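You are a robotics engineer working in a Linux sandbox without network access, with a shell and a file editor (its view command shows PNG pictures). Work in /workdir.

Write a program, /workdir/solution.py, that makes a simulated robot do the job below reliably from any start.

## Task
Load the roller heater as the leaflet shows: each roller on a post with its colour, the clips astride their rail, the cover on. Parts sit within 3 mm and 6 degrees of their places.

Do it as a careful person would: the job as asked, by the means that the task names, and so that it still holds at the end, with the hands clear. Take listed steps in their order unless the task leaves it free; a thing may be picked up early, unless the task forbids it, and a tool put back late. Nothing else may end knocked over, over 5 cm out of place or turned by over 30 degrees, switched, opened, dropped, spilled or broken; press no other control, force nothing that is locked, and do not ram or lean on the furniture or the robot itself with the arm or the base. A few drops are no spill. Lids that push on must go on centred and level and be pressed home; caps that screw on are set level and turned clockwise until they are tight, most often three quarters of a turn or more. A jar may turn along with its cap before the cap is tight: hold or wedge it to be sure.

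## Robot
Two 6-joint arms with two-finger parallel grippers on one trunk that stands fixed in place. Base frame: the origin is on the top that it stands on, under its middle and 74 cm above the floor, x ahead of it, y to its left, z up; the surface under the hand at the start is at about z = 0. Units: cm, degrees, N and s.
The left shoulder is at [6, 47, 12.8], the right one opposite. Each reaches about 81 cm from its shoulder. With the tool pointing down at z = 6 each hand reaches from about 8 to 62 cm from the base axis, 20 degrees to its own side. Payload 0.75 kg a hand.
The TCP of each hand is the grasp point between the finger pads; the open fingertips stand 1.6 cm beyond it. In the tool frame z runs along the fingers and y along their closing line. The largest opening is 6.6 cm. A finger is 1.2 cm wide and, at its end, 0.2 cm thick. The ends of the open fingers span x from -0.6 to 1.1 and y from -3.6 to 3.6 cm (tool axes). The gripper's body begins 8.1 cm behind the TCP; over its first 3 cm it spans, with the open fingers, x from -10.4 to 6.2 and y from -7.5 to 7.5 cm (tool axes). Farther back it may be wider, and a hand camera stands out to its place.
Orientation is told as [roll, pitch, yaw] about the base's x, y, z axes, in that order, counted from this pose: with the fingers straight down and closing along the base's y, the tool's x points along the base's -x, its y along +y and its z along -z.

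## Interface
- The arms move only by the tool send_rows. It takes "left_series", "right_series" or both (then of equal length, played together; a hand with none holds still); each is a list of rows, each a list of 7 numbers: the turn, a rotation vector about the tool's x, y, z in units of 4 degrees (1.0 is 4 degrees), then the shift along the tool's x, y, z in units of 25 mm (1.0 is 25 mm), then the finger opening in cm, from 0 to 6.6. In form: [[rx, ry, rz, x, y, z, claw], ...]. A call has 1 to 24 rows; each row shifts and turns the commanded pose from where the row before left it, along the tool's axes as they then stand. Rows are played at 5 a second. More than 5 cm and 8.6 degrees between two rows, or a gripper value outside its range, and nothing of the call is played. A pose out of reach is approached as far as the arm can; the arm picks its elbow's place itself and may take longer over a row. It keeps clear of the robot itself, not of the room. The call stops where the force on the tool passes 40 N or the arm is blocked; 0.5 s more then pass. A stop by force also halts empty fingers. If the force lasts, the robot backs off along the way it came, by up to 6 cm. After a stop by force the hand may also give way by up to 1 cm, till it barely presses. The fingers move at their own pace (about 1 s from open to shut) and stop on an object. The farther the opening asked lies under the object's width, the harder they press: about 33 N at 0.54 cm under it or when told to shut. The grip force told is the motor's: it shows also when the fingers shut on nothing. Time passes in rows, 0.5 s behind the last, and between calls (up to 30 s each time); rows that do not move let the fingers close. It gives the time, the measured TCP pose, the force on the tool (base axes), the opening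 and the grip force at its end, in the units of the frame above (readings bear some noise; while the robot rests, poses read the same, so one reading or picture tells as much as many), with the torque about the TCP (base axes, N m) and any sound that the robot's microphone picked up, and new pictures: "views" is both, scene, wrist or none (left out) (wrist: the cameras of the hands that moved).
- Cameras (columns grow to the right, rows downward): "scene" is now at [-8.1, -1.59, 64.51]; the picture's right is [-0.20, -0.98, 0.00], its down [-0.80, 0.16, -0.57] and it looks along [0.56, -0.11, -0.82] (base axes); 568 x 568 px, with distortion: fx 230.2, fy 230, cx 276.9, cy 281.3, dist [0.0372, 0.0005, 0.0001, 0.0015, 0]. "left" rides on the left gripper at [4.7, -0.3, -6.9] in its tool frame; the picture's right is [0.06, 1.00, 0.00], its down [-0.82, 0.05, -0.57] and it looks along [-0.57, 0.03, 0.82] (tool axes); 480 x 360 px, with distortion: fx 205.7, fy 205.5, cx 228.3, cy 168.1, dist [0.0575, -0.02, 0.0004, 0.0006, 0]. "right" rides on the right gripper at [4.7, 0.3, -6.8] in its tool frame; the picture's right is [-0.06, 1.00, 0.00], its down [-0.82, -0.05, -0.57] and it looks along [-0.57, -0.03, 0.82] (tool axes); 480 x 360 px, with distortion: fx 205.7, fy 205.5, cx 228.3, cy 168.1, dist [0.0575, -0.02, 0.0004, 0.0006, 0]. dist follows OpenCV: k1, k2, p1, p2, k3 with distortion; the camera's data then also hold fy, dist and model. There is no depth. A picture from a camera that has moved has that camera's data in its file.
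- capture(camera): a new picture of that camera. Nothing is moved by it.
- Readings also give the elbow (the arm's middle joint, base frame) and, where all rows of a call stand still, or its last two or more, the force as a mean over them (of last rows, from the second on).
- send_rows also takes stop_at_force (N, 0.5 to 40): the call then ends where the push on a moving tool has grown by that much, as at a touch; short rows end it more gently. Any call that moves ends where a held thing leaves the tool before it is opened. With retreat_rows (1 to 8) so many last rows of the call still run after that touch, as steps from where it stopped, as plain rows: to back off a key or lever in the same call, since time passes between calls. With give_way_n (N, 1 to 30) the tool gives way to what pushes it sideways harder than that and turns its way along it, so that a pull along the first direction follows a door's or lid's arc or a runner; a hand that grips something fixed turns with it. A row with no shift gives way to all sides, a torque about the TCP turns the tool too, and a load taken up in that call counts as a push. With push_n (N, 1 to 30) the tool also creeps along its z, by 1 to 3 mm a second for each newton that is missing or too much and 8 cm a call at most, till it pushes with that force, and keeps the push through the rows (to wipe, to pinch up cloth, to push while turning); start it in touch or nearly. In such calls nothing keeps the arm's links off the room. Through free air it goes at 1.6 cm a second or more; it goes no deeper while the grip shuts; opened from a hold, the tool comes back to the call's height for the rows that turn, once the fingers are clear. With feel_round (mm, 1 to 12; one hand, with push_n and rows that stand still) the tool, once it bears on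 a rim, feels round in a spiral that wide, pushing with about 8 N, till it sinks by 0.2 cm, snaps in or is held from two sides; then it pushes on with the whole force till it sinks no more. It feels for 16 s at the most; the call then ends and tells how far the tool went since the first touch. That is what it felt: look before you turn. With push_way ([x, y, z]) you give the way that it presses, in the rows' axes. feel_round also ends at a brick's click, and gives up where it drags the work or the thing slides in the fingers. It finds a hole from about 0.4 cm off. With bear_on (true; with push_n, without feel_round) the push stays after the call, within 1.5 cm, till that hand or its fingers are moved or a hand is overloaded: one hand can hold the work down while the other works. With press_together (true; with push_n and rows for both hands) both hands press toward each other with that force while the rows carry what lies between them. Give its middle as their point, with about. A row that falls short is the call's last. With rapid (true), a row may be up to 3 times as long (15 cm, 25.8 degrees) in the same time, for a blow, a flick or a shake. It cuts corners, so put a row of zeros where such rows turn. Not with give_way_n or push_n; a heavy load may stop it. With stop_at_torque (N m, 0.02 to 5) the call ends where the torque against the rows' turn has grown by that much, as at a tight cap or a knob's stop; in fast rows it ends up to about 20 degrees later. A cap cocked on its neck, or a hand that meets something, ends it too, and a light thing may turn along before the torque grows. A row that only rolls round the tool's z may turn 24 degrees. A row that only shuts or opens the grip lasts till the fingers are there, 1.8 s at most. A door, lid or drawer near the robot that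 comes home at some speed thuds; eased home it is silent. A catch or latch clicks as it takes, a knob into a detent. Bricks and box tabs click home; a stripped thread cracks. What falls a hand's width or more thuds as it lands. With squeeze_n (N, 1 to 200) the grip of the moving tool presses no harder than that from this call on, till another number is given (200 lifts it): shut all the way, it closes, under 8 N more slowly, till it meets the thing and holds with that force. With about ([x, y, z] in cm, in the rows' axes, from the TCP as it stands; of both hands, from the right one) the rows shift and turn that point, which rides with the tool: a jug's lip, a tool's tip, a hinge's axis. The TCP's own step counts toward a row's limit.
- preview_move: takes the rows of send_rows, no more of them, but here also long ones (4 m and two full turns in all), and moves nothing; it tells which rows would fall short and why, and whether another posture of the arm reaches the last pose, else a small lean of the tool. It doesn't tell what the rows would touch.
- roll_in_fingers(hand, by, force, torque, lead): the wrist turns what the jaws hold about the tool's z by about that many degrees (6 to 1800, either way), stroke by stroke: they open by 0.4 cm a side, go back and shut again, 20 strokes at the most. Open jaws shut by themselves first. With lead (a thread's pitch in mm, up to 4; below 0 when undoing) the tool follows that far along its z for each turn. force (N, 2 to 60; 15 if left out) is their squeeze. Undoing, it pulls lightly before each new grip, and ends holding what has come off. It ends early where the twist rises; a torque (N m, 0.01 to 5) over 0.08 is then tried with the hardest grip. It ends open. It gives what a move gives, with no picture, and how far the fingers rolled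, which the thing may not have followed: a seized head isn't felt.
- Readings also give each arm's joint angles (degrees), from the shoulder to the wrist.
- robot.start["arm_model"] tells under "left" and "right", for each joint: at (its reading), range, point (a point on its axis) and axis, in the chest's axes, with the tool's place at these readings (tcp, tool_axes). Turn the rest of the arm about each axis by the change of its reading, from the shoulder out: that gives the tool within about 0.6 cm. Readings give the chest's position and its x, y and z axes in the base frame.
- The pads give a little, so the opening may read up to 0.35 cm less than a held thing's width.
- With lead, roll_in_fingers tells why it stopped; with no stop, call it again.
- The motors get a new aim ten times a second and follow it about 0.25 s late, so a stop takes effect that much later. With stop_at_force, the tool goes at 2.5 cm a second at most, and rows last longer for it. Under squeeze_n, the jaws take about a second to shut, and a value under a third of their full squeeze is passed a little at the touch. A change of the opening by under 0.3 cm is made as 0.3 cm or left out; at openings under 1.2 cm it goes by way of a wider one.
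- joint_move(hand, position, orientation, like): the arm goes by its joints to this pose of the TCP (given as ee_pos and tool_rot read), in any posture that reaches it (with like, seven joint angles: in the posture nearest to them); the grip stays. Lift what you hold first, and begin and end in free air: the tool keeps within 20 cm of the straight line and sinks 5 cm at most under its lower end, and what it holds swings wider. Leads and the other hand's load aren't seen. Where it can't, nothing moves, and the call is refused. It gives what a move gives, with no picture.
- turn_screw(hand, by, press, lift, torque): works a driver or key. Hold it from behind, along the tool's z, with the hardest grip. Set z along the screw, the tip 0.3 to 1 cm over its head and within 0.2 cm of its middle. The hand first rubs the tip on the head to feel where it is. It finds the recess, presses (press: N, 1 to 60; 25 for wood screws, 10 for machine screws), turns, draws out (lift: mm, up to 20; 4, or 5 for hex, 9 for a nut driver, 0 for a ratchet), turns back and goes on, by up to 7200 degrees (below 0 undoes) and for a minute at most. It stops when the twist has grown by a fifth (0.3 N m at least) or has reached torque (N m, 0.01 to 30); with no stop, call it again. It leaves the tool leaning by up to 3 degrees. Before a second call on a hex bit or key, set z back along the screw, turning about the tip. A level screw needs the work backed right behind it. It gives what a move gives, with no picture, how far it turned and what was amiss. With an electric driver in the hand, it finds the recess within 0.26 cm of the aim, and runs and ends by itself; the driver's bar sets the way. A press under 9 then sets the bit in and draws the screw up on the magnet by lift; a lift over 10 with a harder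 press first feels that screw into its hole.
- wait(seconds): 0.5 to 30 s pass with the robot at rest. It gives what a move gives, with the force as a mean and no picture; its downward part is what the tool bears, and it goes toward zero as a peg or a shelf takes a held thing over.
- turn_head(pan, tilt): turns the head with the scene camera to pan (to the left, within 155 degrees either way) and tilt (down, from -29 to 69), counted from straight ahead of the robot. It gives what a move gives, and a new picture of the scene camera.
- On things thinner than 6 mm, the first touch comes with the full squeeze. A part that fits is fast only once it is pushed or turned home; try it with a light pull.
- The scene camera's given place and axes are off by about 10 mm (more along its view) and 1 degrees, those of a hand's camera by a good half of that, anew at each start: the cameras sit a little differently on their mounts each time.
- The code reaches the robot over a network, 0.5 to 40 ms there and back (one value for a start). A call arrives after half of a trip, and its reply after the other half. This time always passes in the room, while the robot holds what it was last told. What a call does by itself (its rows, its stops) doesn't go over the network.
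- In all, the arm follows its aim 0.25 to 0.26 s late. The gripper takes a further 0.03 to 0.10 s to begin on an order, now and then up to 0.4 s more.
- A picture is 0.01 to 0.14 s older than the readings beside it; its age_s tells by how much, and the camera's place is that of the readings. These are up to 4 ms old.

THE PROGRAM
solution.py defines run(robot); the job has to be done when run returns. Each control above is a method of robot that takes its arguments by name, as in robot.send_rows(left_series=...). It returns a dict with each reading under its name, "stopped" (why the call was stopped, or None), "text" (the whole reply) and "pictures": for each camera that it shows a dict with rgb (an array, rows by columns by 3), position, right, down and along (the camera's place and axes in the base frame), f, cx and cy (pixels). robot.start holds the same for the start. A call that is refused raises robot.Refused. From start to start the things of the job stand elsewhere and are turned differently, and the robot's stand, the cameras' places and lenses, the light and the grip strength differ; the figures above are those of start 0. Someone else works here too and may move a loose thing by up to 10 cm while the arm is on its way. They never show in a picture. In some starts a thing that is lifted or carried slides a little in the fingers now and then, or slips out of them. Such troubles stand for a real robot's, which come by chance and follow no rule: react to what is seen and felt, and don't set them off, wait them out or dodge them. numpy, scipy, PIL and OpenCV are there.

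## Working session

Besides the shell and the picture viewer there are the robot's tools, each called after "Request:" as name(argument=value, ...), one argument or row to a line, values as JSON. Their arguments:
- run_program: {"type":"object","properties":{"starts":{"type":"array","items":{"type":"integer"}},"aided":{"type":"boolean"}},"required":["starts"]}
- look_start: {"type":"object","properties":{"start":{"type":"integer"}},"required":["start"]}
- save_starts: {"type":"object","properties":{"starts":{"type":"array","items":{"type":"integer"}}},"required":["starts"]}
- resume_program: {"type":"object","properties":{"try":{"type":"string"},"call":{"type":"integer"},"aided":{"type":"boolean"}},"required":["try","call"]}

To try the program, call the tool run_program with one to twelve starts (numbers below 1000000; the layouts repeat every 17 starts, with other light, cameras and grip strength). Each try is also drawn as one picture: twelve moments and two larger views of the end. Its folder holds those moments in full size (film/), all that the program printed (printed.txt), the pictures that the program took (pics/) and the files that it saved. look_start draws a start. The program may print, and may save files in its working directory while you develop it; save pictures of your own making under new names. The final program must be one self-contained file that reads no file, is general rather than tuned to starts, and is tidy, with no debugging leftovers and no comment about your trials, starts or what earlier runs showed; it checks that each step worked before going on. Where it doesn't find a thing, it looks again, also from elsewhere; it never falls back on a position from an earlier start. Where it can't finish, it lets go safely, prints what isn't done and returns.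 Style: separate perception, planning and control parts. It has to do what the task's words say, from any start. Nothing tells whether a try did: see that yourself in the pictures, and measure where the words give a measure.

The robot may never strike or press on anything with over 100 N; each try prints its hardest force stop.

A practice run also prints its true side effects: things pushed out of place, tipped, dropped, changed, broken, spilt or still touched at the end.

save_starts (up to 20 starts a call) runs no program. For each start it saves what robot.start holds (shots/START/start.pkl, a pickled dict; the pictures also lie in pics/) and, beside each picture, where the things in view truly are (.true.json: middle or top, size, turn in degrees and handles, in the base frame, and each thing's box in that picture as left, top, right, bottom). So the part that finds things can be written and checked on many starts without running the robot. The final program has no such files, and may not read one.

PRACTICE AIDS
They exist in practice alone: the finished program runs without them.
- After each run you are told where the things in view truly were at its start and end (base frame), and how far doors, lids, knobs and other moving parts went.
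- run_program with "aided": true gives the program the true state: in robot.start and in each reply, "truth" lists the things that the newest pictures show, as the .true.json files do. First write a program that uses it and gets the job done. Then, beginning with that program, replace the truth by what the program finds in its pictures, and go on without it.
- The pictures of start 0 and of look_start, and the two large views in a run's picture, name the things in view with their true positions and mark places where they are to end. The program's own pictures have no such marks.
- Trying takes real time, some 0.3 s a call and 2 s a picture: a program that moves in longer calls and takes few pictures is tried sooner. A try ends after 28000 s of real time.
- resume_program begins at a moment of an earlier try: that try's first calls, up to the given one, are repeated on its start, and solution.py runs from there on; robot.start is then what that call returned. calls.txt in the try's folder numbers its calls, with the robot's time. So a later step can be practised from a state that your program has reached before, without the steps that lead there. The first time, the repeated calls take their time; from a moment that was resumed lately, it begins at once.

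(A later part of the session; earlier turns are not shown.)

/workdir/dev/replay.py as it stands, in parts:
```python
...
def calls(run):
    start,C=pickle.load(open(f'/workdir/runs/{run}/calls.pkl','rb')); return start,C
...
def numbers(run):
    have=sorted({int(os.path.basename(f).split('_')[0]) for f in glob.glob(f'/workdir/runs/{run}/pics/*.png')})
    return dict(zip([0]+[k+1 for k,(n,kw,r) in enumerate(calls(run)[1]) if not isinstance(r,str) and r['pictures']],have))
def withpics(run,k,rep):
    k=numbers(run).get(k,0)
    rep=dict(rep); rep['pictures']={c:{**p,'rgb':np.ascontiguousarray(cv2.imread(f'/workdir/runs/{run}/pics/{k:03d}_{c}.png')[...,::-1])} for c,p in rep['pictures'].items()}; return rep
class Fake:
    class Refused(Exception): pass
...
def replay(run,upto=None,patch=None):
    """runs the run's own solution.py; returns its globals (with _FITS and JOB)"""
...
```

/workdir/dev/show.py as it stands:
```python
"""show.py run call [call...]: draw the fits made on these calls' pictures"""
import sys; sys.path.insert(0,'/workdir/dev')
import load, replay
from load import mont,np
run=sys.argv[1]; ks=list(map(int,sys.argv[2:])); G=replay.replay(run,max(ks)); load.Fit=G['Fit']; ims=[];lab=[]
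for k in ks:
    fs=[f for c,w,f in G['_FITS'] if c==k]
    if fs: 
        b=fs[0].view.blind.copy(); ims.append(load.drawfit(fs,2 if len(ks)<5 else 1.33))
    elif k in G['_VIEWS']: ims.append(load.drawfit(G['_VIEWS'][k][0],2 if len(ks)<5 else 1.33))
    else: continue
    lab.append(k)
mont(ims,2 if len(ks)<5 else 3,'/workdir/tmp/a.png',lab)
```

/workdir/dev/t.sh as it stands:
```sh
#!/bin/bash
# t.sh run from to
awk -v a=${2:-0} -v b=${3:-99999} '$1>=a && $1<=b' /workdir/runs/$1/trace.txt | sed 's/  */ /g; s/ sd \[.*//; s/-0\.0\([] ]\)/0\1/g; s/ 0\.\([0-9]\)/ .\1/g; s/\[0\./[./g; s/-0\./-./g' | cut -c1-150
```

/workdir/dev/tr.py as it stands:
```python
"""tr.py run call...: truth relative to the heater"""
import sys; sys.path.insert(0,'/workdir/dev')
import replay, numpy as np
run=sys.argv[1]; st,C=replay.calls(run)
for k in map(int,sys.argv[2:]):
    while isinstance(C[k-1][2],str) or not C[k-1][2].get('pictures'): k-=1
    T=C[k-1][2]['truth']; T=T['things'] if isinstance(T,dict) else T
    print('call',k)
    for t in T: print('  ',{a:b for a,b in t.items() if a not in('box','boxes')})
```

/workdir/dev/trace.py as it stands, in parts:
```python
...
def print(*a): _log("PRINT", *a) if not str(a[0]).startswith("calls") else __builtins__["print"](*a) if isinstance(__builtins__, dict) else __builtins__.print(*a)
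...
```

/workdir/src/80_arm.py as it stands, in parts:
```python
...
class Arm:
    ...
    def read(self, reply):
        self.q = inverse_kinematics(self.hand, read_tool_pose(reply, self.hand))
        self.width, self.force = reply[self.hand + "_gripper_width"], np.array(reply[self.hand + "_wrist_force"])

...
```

```bash
cd /workdir; dev/t.sh 013_start7 215 300; ls runs/013_start7 runs/013_start7/pics | head -80
```

```text
 215 go r [23.50 -21.76 10.21] miss [.0 -.2 -.3] [.08 .07 -.10] b2 .2 st F [-1 2 4] w 3.43
 216 go r [23.57 -21.68 7.89] miss [.1 -.3 -.2] [.00 -.01 .02] b2 .4 st F [1 1 4] w 3.43
 217 go r [23.59 -21.72 6.87] miss [.2 .0 .3] [-.02 .03 -.00] b2 .2 st F [2 2 5] w 3.43
 218 go r [23.57 -21.68 6.18] miss [.1 .0 .3] [.00 -.02 -.02] b2 .2 st F [0 2 5] w 3.43
 219 go r [23.53 -21.67 5.54] miss [-.2 0 -.4] [.04 -.02 -.02] b2 .1 st F [1 1 5] w 3.43
 219 lowered True miss [.04 -.02 -.02]
 220 find clip 118/138 s0.92 at [23.45 -21.73 .46] yaw 87.8 tilt .1 d [-.1 0 -1.5][-.04 .12 .31]
 221 go r [23.47 -21.71 4.83] miss [-.1 .0 0] [-.02 -.02 -.04] b2 .2 st F [1 1 5] w 3.43
 222 go r [23.45 -21.72 4.25] miss [-.1 -.1 .1] [-.00 -.02 .01] b2 .3 st F [1 1 5] w 3.43
 222 lowered True miss [-.00 -.02 .01]
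 223 fingers .0 -> 1.7
 224 go r [23.56 -21.70 13.65] miss [.2 .1 .6] [-.11 -.03 -.15] b2 .3 st F [2 2 -7] w 1.7
 224 SEAT
 225 go r [32.62 -9.45 13.60] miss [.1 -.1 .2] [.17 .04 -.10] b2 .0 st F [-9 -11 -6] w 1.7
 226 fit clip 76/84 s0.94 at [32.68 -9.44 13.70] yaw -83.7 tilt .4 d [-.2 .3 .1][-.01 -.02 .07]
 226 fit heater 83/83 s0.00 at [27.24 .45 -.02] yaw -83.9 tilt .0 d [0 0 -.1][-.01 .04 -.02]
 227 go r [32.73 -9.50 11.01] miss [0 -.2 .1] [.09 .09 -.07] b2 .1 st F [2 2 4] w 1.7
 228 go r [32.83 -9.40 9.65] miss [0 -.1 .0] [-.02 -.01 .08] b2 .3 st F [2 2 5] w 1.7
 229 go r [32.87 -9.46 8.91] miss [.2 .0 .0] [-.06 .05 .04] b2 .2 st F [2 2 5] w 1.7
 230 go r [32.81 -9.42 8.24] miss [.1 .0 0] [.00 .01 -.03] b2 .2 st F [2 1 5] w 1.7
 230 lowered True miss [.00 .01 -.06]
 231 fit clip 76/86 s0.93 at [32.78 -9.43 8.21] yaw -83.9 tilt .6 d [.6 .0 0][-.00 -.03 .09]
 231 fit heater 52/53 s0.00 at [27.19 .43 -.04] yaw -83.8 tilt .0 d [0 .0 .1][.01 -.04 -.04]
 232 go r [32.65 -9.33 7.66] miss [.1 .1 .1] [.14 -.09 .04] b2 .1 st F [-0 0 4] w 1.7
 232 lowered True miss [.14 -.09 .04]
 233 go r [32.77 -9.42 7.43] miss [.1 0 .0] [.02 -.00 -.03] b2 .1 st F [1 2 5] w 1.7
 233 lowered True miss [.02 -.00 -.03]
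 234 go r [32.79 -9.39 6.85] miss [0 0 .0] [-.01 -.03 -.17] b2 .1 st F [3 4 9] w 1.69
 235 go r [32.88 -9.28 6.48] miss [-.5 .2 .0] [-.09 -.15 -.23] b2 .1 st [.0 .0 .2 0 -.2] F [4 7 12] w 1.59
 236 go r [32.87 -9.28 6.40] miss [-.5 .3 0] [-.08 -.14 -.15] b2 .1 st [.0 .2 .2 -.1 .0] F [4 7 13] w 1.59
 237 go r [32.87 -9.34 6.36] miss [-.5 .2 0] [-.08 -.09 -.11] b2 .1 st [.0 .4 .1 -.1 .3] F [4 6 13] w 1.57
 237 pressed to 26 N, left .11 miss [-.08 -.09] load 8
 238 go r [32.92 -9.39 6.13] miss [-.6 .3 .1] [-.14 -.04 -.33] b2 .1 st [.1 .7 -.1 -.1 .4] F [3 6 14] w 1.59
 239 go r [32.83 -9.42 5.58] miss [-.1 -.1 -.3] [-.04 .00 .02] b2 .1 st [.1 1.1 -.1 -.1 .4] F [-2 -2 11] w 1.59
 240 go r [32.83 -9.37 5.39] miss [-.3 -.1 -.1] [-.05 -.06 -.09] b2 .1 st [.2 1.1 -.1 -.2 .2] F [1 2 14] w 1.59
 240 pressed to 26 N, left .09 miss [-.05 -.06] load 9
 241 go r [32.87 -9.38 4.89] miss [0 -.2 -.1] [-.08 -.04 -.02] b2 .1 st [.2 1.2 0 -.3 .1] F [3 2 14] w 1.59
 242 go r [32.91 -9.35 4.61] miss [-.1 -.1 -.2] [-.12 -.07 -.24] b2 .1 st [.2 1.0 .3 -.3 -.1] F [3 5 24] w 1.59
 242 pressed to 15 N, left .46 miss [-.12 -.07] load 18
 243 go r [33.28 -9.32 9.09] miss [-.2 0 0] [-.01 .00 .00] b2 .1 st F [-0 1 10] w 1.59
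 244 fit clip 45/53 s0.59 at [32.76 -9.35 4.99] yaw -83.1 tilt 2.7 d [-2.4 .2 .5][-.00 -.16 .38]
 244 fit heater 29/29 s0.00 at [27.18 .46 -.01] yaw -83.8 tilt .0 d [0 .0 .0][-.03 -.01 -.01]
 245 fingers 2.29 -> 2.27
 246 go r [33.01 -9.29 14.44] miss [-.1 -.1 -.1] [-.04 -.07 .06] b2 .1 st F [-0 0 -6] w 2.27
 246 CHECK_SEATED
 247 fit heater 62/62 s0.00 at [27.22 .43 -.04] yaw -83.8 tilt .0 d [0 0 .0][.03 .04 -.04]
 247 fit clip 104/121 s0.71 at [32.87 -9.39 5.03] yaw -83.5 tilt .4 d [-.2 .3 .3][-.02 .05 .07]
 247 PLAN ('right', 'cover', '[43.5 -32.4 .2]', 'grasp', 1, 'slot', 14, '[.0 .0 4.3]', 'cost 1.2')
 247 PICK
 248 go r [43.25 -33.37 15.23] miss [.4 0 .2] [.24 .13 -.09] b2 .0 st F [13 5 1] w 3.28
 249 find cover 193/195 s0.84 at [43.16 -32.42 .46] yaw 90.5 tilt .6 d [.4 .4 -.6][.03 .31 .28]
 250 go r [42.87 -32.66 15.36] miss [.4 -.4 -.1] [.29 .24 .06] b2 .0 st F [0 0 -7] w 3.28
 251 go r [43.15 -32.44 14.29] miss [.1 .2 .1] [.01 .03 -.18] b2 .1 st F [2 0 4] w 3.28
 252 go r [43.14 -32.41 13.63] miss [.1 .2 .0] [.02 -.00 -.04] b2 .3 st F [1 1 4] w 3.28
 253 go r [43.12 -32.41 12.91] miss [.1 .2 -.1] [.04 -.01 .02] b2 .5 st F [2 1 5] w 3.28
 254 go r [43.07 -32.26 12.53] miss [-.2 -.4 -.1] [.09 -.15 .05] b2 .6 st F [-1 1 4] w 3.28
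 254 lowered True miss [.09 -.15 .05]
 255 find cover 178/181 s0.84 at [43.16 -32.40 .45] yaw 90.5 tilt .5 d [.4 .3 .1][.02 .00 -.01]
 256 go r [43.21 -32.27 11.28] miss [-.1 -.2 0] [-.05 -.12 -.02] b2 .4 st F [2 1 5] w 3.28
 257 go r [43.17 -32.30 10.67] miss [-.1 0 0] [-.01 -.10 -.09] b2 .2 st F [2 1 6] w 3.28
 258 go r [43.08 -32.43 10.03] miss [-.1 .2 0] [.08 .03 -.06] b2 .2 st F [1 0 4] w 3.28
 259 go r [43.24 -32.45 9.64] miss [-.1 .1 -.1] [-.08 .06 .11] b2 .4 st F [2 1 5] w 3.28
 259 lowered True miss [-.08 .06 .11]
 260 fingers .0 -> 1.55
 261 go r [43.19 -32.64 13.21] miss [.6 -.4 .3] [-.03 .24 .29] b2 .4 st F [-3 -1 -8] w 1.55
 261 SEAT
 262 go r [27.17 .35 13.50] miss [.4 -.1 .2] [.01 .11 .00] b2 .0 st F [-10 -20 -13] w 1.55
 263 fit cover 86/97 s0.92 at [27.17 .46 13.72] yaw 95.8 tilt .8 d [-.1 .4 -.1][.08 -.01 .21]
 263 fit heater NONE
 263 find heater NONE
 263 SETBACK the heater is not where it was
 263 PRINT the heater is not where it was
 263 RECOVER
 263 LOCATE_HEATER
 263 PARK
 264 go r [23.91 -44.86 26.13] miss [.4 .0 -.2] [.09 -.14 -.13] b2 .0 st F [8 1 2] w 1.55
 265 find heater 230/233 s0.00 at [29.35 1.57 .17] yaw -82.7 tilt .7 d
 266 go l [28.02 5.02 16.89] miss [-.1 -.3 -.3] [.13 -.03 .11] b2 .0 st F [-8 13 -5] w 6.6
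 267 find heater 94/96 s0.00 at [27.23 .44 -.02] yaw -83.7 tilt .1 d [.1 .0 -1.0][.85 -2.25 -.02]
 267 PLAN ('right', 'cover', '[1.5 0 10.1]', 'grasp', 1, 'slot', 14, '[.0 .0 4.3]', 'cost 1.0')
 267 PARK
 268 go l [23.89 44.79 26.20] miss [-.3 -.5 -.1] [.11 .21 -.20] b2 .0 st F [9 -2 5] w 6.6
 268 SEAT
 269 go r [26.98 .27 13.49] miss [.4 -.1 .3] [.25 .17 .01] b2 .0 st F [-9 -20 -12] w 1.55
 270 fit cover 86/98 s0.93 at [27.07 .36 13.49] yaw 96.2 tilt .6 d [-.3 .1 -.1][-.02 -.06 .02]
 270 fit heater NONE
 270 find heater NONE
 270 SETBACK the heater is not where it was
 270 PRINT the heater is not where it was
 270 RECOVER
 270 LOCATE_HEATER
 270 PARK
 271 go r [23.96 -44.90 26.24] miss [.4 -.2 -.3] [.04 -.10 -.24] b2 .0 st F [9 2 3] w 1.55
 272 find heater 230/233 s0.00 at [29.35 1.57 .17] yaw -82.7 tilt .7 d
 273 go l [28.16 4.81 16.83] miss [-.3 -.3 -.3] [.00 .18 .17] b2 .0 st F [-7 14 -4] w 6.6
 274 find heater 90/94 s0.00 at [27.23 .45 -.03] yaw -83.8 tilt .1 d [.1 .0 -1.1][.84 -2.24 -.03]
 274 PLAN ('right', 'cover', '[1.5 -.1 10.1]', 'grasp', 1, 'slot', 14, '[.0 .0 4.3]', 'cost 1.0')
 274 PARK
 275 go l [23.98 44.81 26.10] miss [-.3 -.5 0] [.02 .19 -.10] b2 .0 st F [9 -2 5] w 6.6
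 275 SEAT
 276 go r [27.00 .35 13.33] miss [.3 -.2 .4] [.23 .10 .17] b2 .0 st F [-9 -19 -13] w 1.55
 277 fit cover 85/98 s0.92 at [27.02 .44 13.34] yaw 95.9 tilt .4 d [-.1 .1 0][-.01 -.02 .01]
 277 fit heater NONE
 277 find heater NONE
 277 SETBACK the heater is not where it was
 277 PRINT the heater is not where it was
 277 RECOVER
 277 LOCATE_HEATER
 277 PARK
 278 go r [23.94 -45.01 26.36] miss [.3 -.3 -.4] [.06 .01 -.36] b2 .0 st F [8 1 3] w 1.55
 279 find heater 230/233 s0.00 at [29.35 1.57 .17] yaw -82.7 tilt .7 d
 280 go l [28.00 5.04 16.88] miss [-.1 -.1 -.3] [.16 -.05 .12] b2 .0 st F [-6 14 -5] w 6.6
 281 find heater 93/95 s0.00 at [27.25 .44 -.02] yaw -83.7 tilt .1 d [.1 0 -1.0][.85 -2.23 -.02]
 281 PLAN ('right', 'cover', '[1.5 -.1 10.1]', 'grasp', 1, 'slot', 14, '[.0 .0 4.3]', 'cost 1.0')
 281 PARK
 282 go l [23.78 44.86 26.03] miss [-.4 -.2 -.1] [.22 .14 -.03] b2 .0 st F [8 -1 5] w 6.6
 282 SEAT
 283 go r [27.03 .50 13.44] miss [.6 -.1 .4] [.21 -.06 .06] b2 .0 st F [-9 -19 -12] w 1.55
 284 fit cover 85/98 s0.92 at [27.11 .65 13.44] yaw 96.0 tilt .4 d [0 .0 0][-.00 -.00 .00]
 284 fit heater NONE
 284 find heater NONE
 284 SETBACK the heater is not where it was
 284 PRINT the heater is not where it was
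 284 PARK
 285 go r [24.03 -44.94 26.25] miss [.3 -.3 -.3] [-.03 -.06 -.25] b2 .0 st F [8 2 3] w 1.55
 285 END t 740.5 cpu 12
runs/013_start7:
calls.pkl
calls.txt
film
film.png
pics
printed.txt
solution.py
trace.txt

runs/013_start7/pics:
432_left.json
432_left.png
439_left.json
439_left.png
448_left.json
448_left.png
451_left.json
451_left.png
464_left.json
464_left.png
467_left.json
467_left.png
470_left.json
470_left.png
476_left.json
476_left.png
484_left.json
484_left.png
489_left.json
489_left.png
511_left.json
511_left.png
516_left.json
516_left.png
521_right.json
521_right.png
528_right.json
528_right.png
535_right.json
535_right.png
541_right.json
541_right.png
553_right.json
553_right.png
556_right.json
556_right.png
558_right.json
558_right.png
565_right.json
565_right.png
571_right.json
571_right.png
577_right.json
577_right.png
588_right.json
588_right.png
591_right.json
591_right.png
593_right.json
593_right.png
600_right.json
600_right.png
608_right.json
608_right.png
613_right.json
613_right.png
645_right.json
645_right.png
649_right.json
649_right.png
651_right.json
651_right.png
658_right.json
658_right.png
664_right.json
664_right.png
669_right.json
669_right.png
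682_right.json
```

View /workdir/start0/pics/000_scene.png

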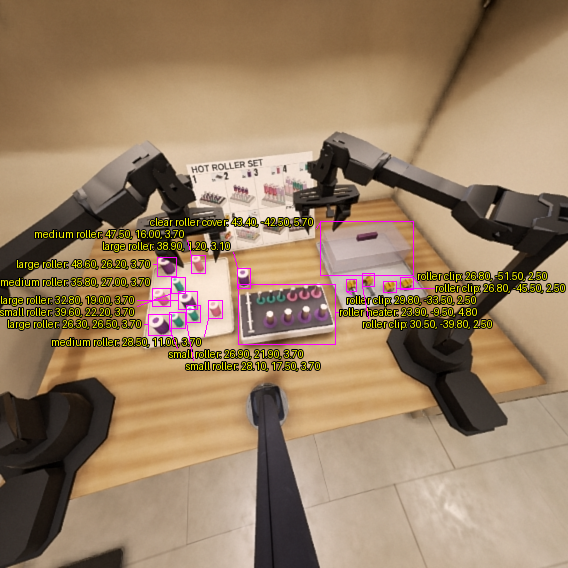

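```bash
cd /workdir; ls runs/013_start7/pics/*.png | tail -22; cat dev/mont.py; python3 - <<'E'
import sys; sys.path.insert(0,'dev')
import cv2, numpy as np, glob
from mont import mont
fs=sorted(glob.glob('runs/013_start7/pics/*.png'))
print(len(fs))
E
```

```text
runs/013_start7/pics/608_right.png
runs/013_start7/pics/613_right.png
runs/013_start7/pics/645_right.png
runs/013_start7/pics/649_right.png
runs/013_start7/pics/651_right.png
runs/013_start7/pics/658_right.png
runs/013_start7/pics/664_right.png
runs/013_start7/pics/669_right.png
runs/013_start7/pics/682_right.png
runs/013_start7/pics/686_right.png
runs/013_start7/pics/688_right.png
runs/013_start7/pics/694_right.png
runs/013_start7/pics/702_right.png
runs/013_start7/pics/704_scene.png
runs/013_start7/pics/706_left.png
runs/013_start7/pics/709_right.png
runs/013_start7/pics/711_scene.png
runs/013_start7/pics/713_left.png
runs/013_start7/pics/716_right.png
runs/013_start7/pics/718_scene.png
runs/013_start7/pics/720_left.png
runs/013_start7/pics/723_right.png
import sys,cv2,numpy as np
def mont(ims,cols,out,labels=None):
    h=max(i.shape[0] for i in ims); w=max(i.shape[1] for i in ims)
    rows=(len(ims)+cols-1)//cols
    M=np.zeros((rows*h,cols*w,3),np.uint8)
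    for k,i in enumerate(ims):
        i=np.ascontiguousarray(i).copy()
        if labels: cv2.putText(i,str(labels[k]),(4,16),0,0.5,(255,0,0),1,cv2.LINE_AA)
        M[k//cols*h:k//cols*h+i.shape[0],k%cols*w:k%cols*w+i.shape[1]]=i
    cv2.imwrite(out,M[...,::-1])
def up(i,s): return cv2.resize(np.ascontiguousarray(i),None,fx=s,fy=s,interpolation=cv2.INTER_CUBIC)
48
```

```bash
cd /workdir; python3 - <<'E'
import re
s=open('dev/replay.py').read()
s=s.replace("""    return dict(zip([0]+[k+1 for k,(n,kw,r) in enumerate(calls(run)[1]) if not isinstance(r,str) and r['pictures']],have))""",
"""    ks=[k+1 for k,(n,kw,r) in enumerate(calls(run)[1]) if not isinstance(r,str) and r['pictures']]
    return dict(zip(ks[::-1],have[::-1]))""")
s=s.replace("""    k=numbers(run).get(k,0)
""","""    k=numbers(run).get(k,0)
    if not k and not glob.glob(f'/workdir/runs/{run}/pics/000_*.png'): return rep
""")
open('dev/replay.py','w').write(s)
E
python3 dev/show.py 013_start7 249 255 263 267
```

```text
(no output)
```

View /workdir/tmp/a.png

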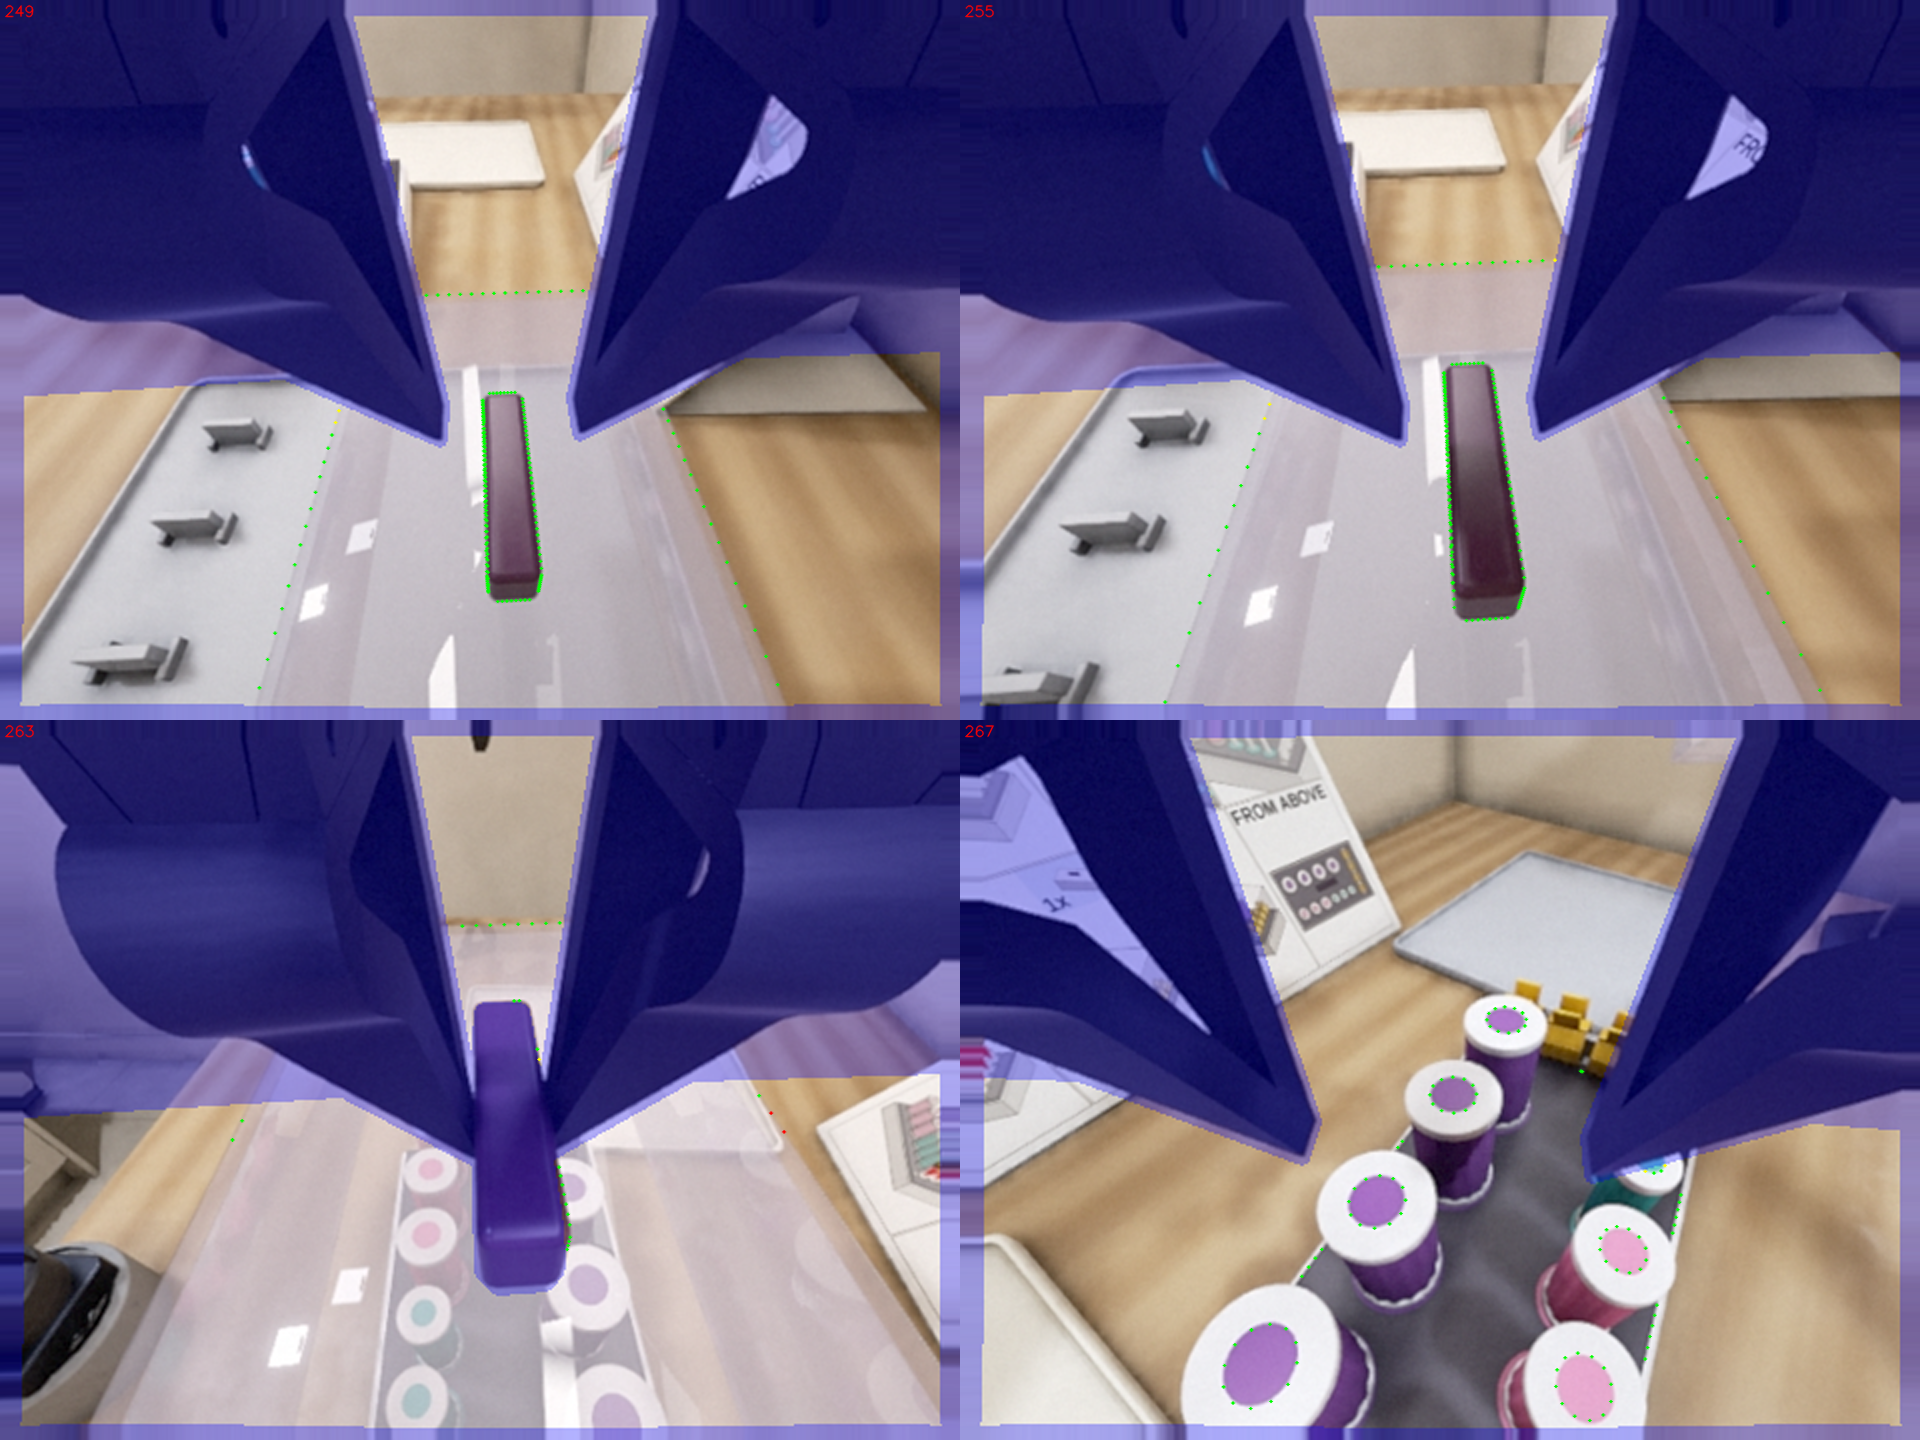

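```bash
cd /workdir; cat dev/load.py | head -70; python3 dev/tr.py 013_start7 263
```

```text
"""exec all source parts into one namespace"""
import glob, pickle, json, time, sys, numpy as np
for _f in sorted(glob.glob('/workdir/src/*.py')): exec(compile(open(_f).read(),_f,'exec'),globals())
from mont import *
np.set_printoptions(precision=3,suppress=True,linewidth=200)
def log(run): return pickle.load(open(f'/workdir/runs/{run}/log.pkl','rb'))
def shot(s): return pickle.load(open(f'/workdir/shots/{s}/start.pkl','rb'))
def truth(s): return json.load(open(f'/workdir/shots/{s}/pics/000_scene.true.json'))['things']
def drawfit(fits,s=2,flip=True,gamma=.75,blind=True):
    fits=fits if isinstance(fits,(list,tuple)) else [fits]
    v=fits[0].view if isinstance(fits[0],Fit) else fits[0]; im=255*(v.rgb/255)**gamma
    if blind: im=im*(1-.3*v.blind[...,None])+.3*v.blind[...,None]*np.array([0,0,255])
    im=cv2.resize(im.astype(np.uint8),None,fx=s,fy=s,interpolation=cv2.INTER_CUBIC)
    for f in fits:
        if not isinstance(f,Fit): continue
        i,px,o=f.visible_edges(); m=dict(zip(f.index,f.misses()[0]))
        for k,p in zip(i,px):
            c=(255,255,0) if k not in m else (0,255,0) if abs(m[k])<1 else (255,0,0)
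            cv2.circle(im,tuple((((p+.5)*s-.5)*16).astype(int)),18,c,-1,cv2.LINE_AA,4)
    return np.ascontiguousarray(im[::-1,::-1]) if flip else im
def crop(im,c,r):
    c=np.array(c).astype(int); return cv2.copyMakeBorder(im,r,r,r,r,0)[max(c[1],0):max(c[1],0)+2*r,max(c[0],0):max(c[0],0)+2*r]
def bundle(build,G,obs,fixed=(),reaches=(6,5,4,3,3,2.5,2.5,2.5),damp=30.):
    """obs: list of [view,pose,doubt,extra]; build(G,extra)->shape"""
    names=[k for k in G if k not in fixed]; T0=[o[1] for o in obs]; G0=dict(G)
    for R in reaches:
        A=np.eye(len(names))*damp;b=damp*np.array([G[k]-G0[k] for k in names]); keep=[];rs=[]; cache={}
        for o,t0 in zip(obs,T0):
            v,T,D,ex=o
            if ex not in cache: cache[ex]=[build(G,ex)]+[build({**G,k:G[k]+1e-5},ex) for k in names]
            f=Fit.__new__(Fit); f.view=v; f.shape=cache[ex][0]; f.pose=T; f.others=(); f.find_edges(R); r,J=f.misses(); Jg=[]
            for s in cache[ex][1:]: f.shape=s; Jg.append((f.misses()[0]-r)/1e-5)
            Jg=np.array(Jg).T; W=1/(1+(r/(R/4))**2)/.5**2; P=np.linalg.inv(D)
            Hi=np.linalg.inv(J.T@(J*W[:,None])+P); gp=J.T@(W*r)+P@to_twist(inverse(t0)@T); Xm=J.T@(Jg*W[:,None])
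            A+=Jg.T@(Jg*W[:,None])-Xm.T@Hi@Xm; b+=Jg.T@(W*r)-Xm.T@Hi@gp; keep.append((Hi,Xm,gp)); rs.append(np.median(np.abs(r)))
        d=-np.linalg.solve(A,b)
        for k,e in zip(names,d): G[k]+=e
        for o,(Hi,Xm,gp) in zip(obs,keep): o[1]=o[1]@from_twist(-Hi@(gp+Xm@d))
    print('res',np.array(rs).round(2)); print({k:round(float(x),3) for k,x in G.items()}); print('sd',dict(zip(names,np.sqrt(np.diag(np.linalg.inv(A))).round(3).tolist())))
    return G
def darkblind(v,thr=60):
    m=(cv2.GaussianBlur(v.rgb.max(2),(0,0),1)<thr).astype(np.uint8); m=cv2.morphologyEx(m,cv2.MORPH_OPEN,np.ones((7,7)))
    n,l,st,_=cv2.connectedComponentsWithStats(m); m=np.isin(l,[k for k in range(1,n) if st[k,4]>6000])
    v.blind[cv2.dilate(m.astype(np.uint8),np.ones((7,7)))>0]=1; return v
def rawview(r,h,d=(3,.8)): p=r['pictures'][h]; return View(p,read_camera_pose(p),spread(*d))
def zoom(f,size=300,pad=.75):
    im=drawfit(f,4,flip=False); px=(f.view.project(apply(f.pose,f.shape.points))+.5)*4; c=(px.min(0)+px.max(0))/2; r=int(min(700,np.ptp(px,axis=0).max()*pad))
    return np.ascontiguousarray(cv2.resize(crop(im,np.clip(c,0,[im.shape[1]-1,im.shape[0]-1]),r),(size,size),interpolation=cv2.INTER_AREA)[::-1,::-1])
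call 263
   {'name': 'roller heater', 'centre': [27.7, 0.4, 4.8], 'size': [27.0, 15.0, 9.6], 'yaw': -84.0, 'tilt': 0, 'foot_top_z': [0.0, 9.6]}
   {'name': 'large roller', 'centre': [31.6, -4.0, 8.1], 'size': [3.7, 3.7, 6.2], 'yaw': 145.0, 'tilt': 0, 'foot_top_z': [5.0, 11.2]}
   {'name': 'large roller', 'centre': [31.1, 0.9, 8.1], 'size': [3.7, 3.7, 6.2], 'yaw': 170.0, 'tilt': 0, 'foot_top_z': [5.0, 11.2]}
   {'name': 'large roller', 'centre': [30.6, 5.9, 8.1], 'size': [3.7, 3.7, 6.2], 'yaw': -142.0, 'tilt': 0, 'foot_top_z': [5.0, 11.2]}
   {'name': 'large roller', 'centre': [30.1, 10.9, 8.1], 'size': [3.7, 3.7, 6.2], 'yaw': -114.0, 'tilt': 0, 'foot_top_z': [5.0, 11.2]}
   {'name': 'medium roller', 'centre': [22.8, 10.6, 8.1], 'size': [2.9, 2.9, 6.2], 'yaw': 130.0, 'tilt': 0, 'foot_top_z': [5.0, 11.2]}
   {'name': 'medium roller', 'centre': [23.5, 3.0, 8.1], 'size': [2.9, 2.9, 6.2], 'yaw': 154.0, 'tilt': 0, 'foot_top_z': [5.0, 11.2]}
   {'name': 'medium roller', 'centre': [23.1, 6.8, 8.1], 'size': [2.9, 2.9, 6.2], 'yaw': -116.0, 'tilt': 0, 'foot_top_z': [5.0, 11.2]}
   {'name': 'small roller', 'centre': [23.9, -0.5, 8.1], 'size': [2.3, 2.3, 6.2], 'yaw': 172.0, 'tilt': 0, 'foot_top_z': [5.0, 11.2]}
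   {'name': 'small roller', 'centre': [24.2, -3.6, 8.1], 'size': [2.3, 2.3, 6.2], 'yaw': -124.0, 'tilt': 0, 'foot_top_z': [5.0, 11.2]}
   {'name': 'small roller', 'centre': [24.5, -6.7, 8.1], 'size': [2.3, 2.3, 6.2], 'yaw': 50.0, 'tilt': 0, 'foot_top_z': [5.0, 11.2]}
   {'name': 'roller clip', 'centre': [33.2, -9.5, 7.0], 'size': [2.5, 2.4, 3.8], 'yaw': 96.0, 'tilt': 3, 'foot_top_z': [5.0, 8.9]}
   {'name': 'roller clip', 'centre': [30.3, -9.8, 7.0], 'size': [2.5, 2.4, 3.8], 'yaw': 96.0, 'tilt': 5, 'foot_top_z': [5.0, 9.0]}
   {'name': 'roller clip', 'centre': [27.3, -10.1, 6.9], 'size': [2.5, 2.4, 3.8], 'yaw': -85.0, 'tilt': 0, 'foot_top_z': [5.0, 8.8]}
   {'name': 'roller clip', 'centre': [24.2, -10.4, 7.0], 'size': [2.5, 2.4, 3.8], 'yaw': -85.0, 'tilt': 3, 'foot_top_z': [5.0, 8.9]}
   {'name': 'clear roller cover', 'centre': [27.6, 0.5, 18.9], 'size': [26.6, 14.6, 10.2], 'yaw': -85.0, 'tilt': 0, 'foot_top_z': [13.7, 24.1]}
```

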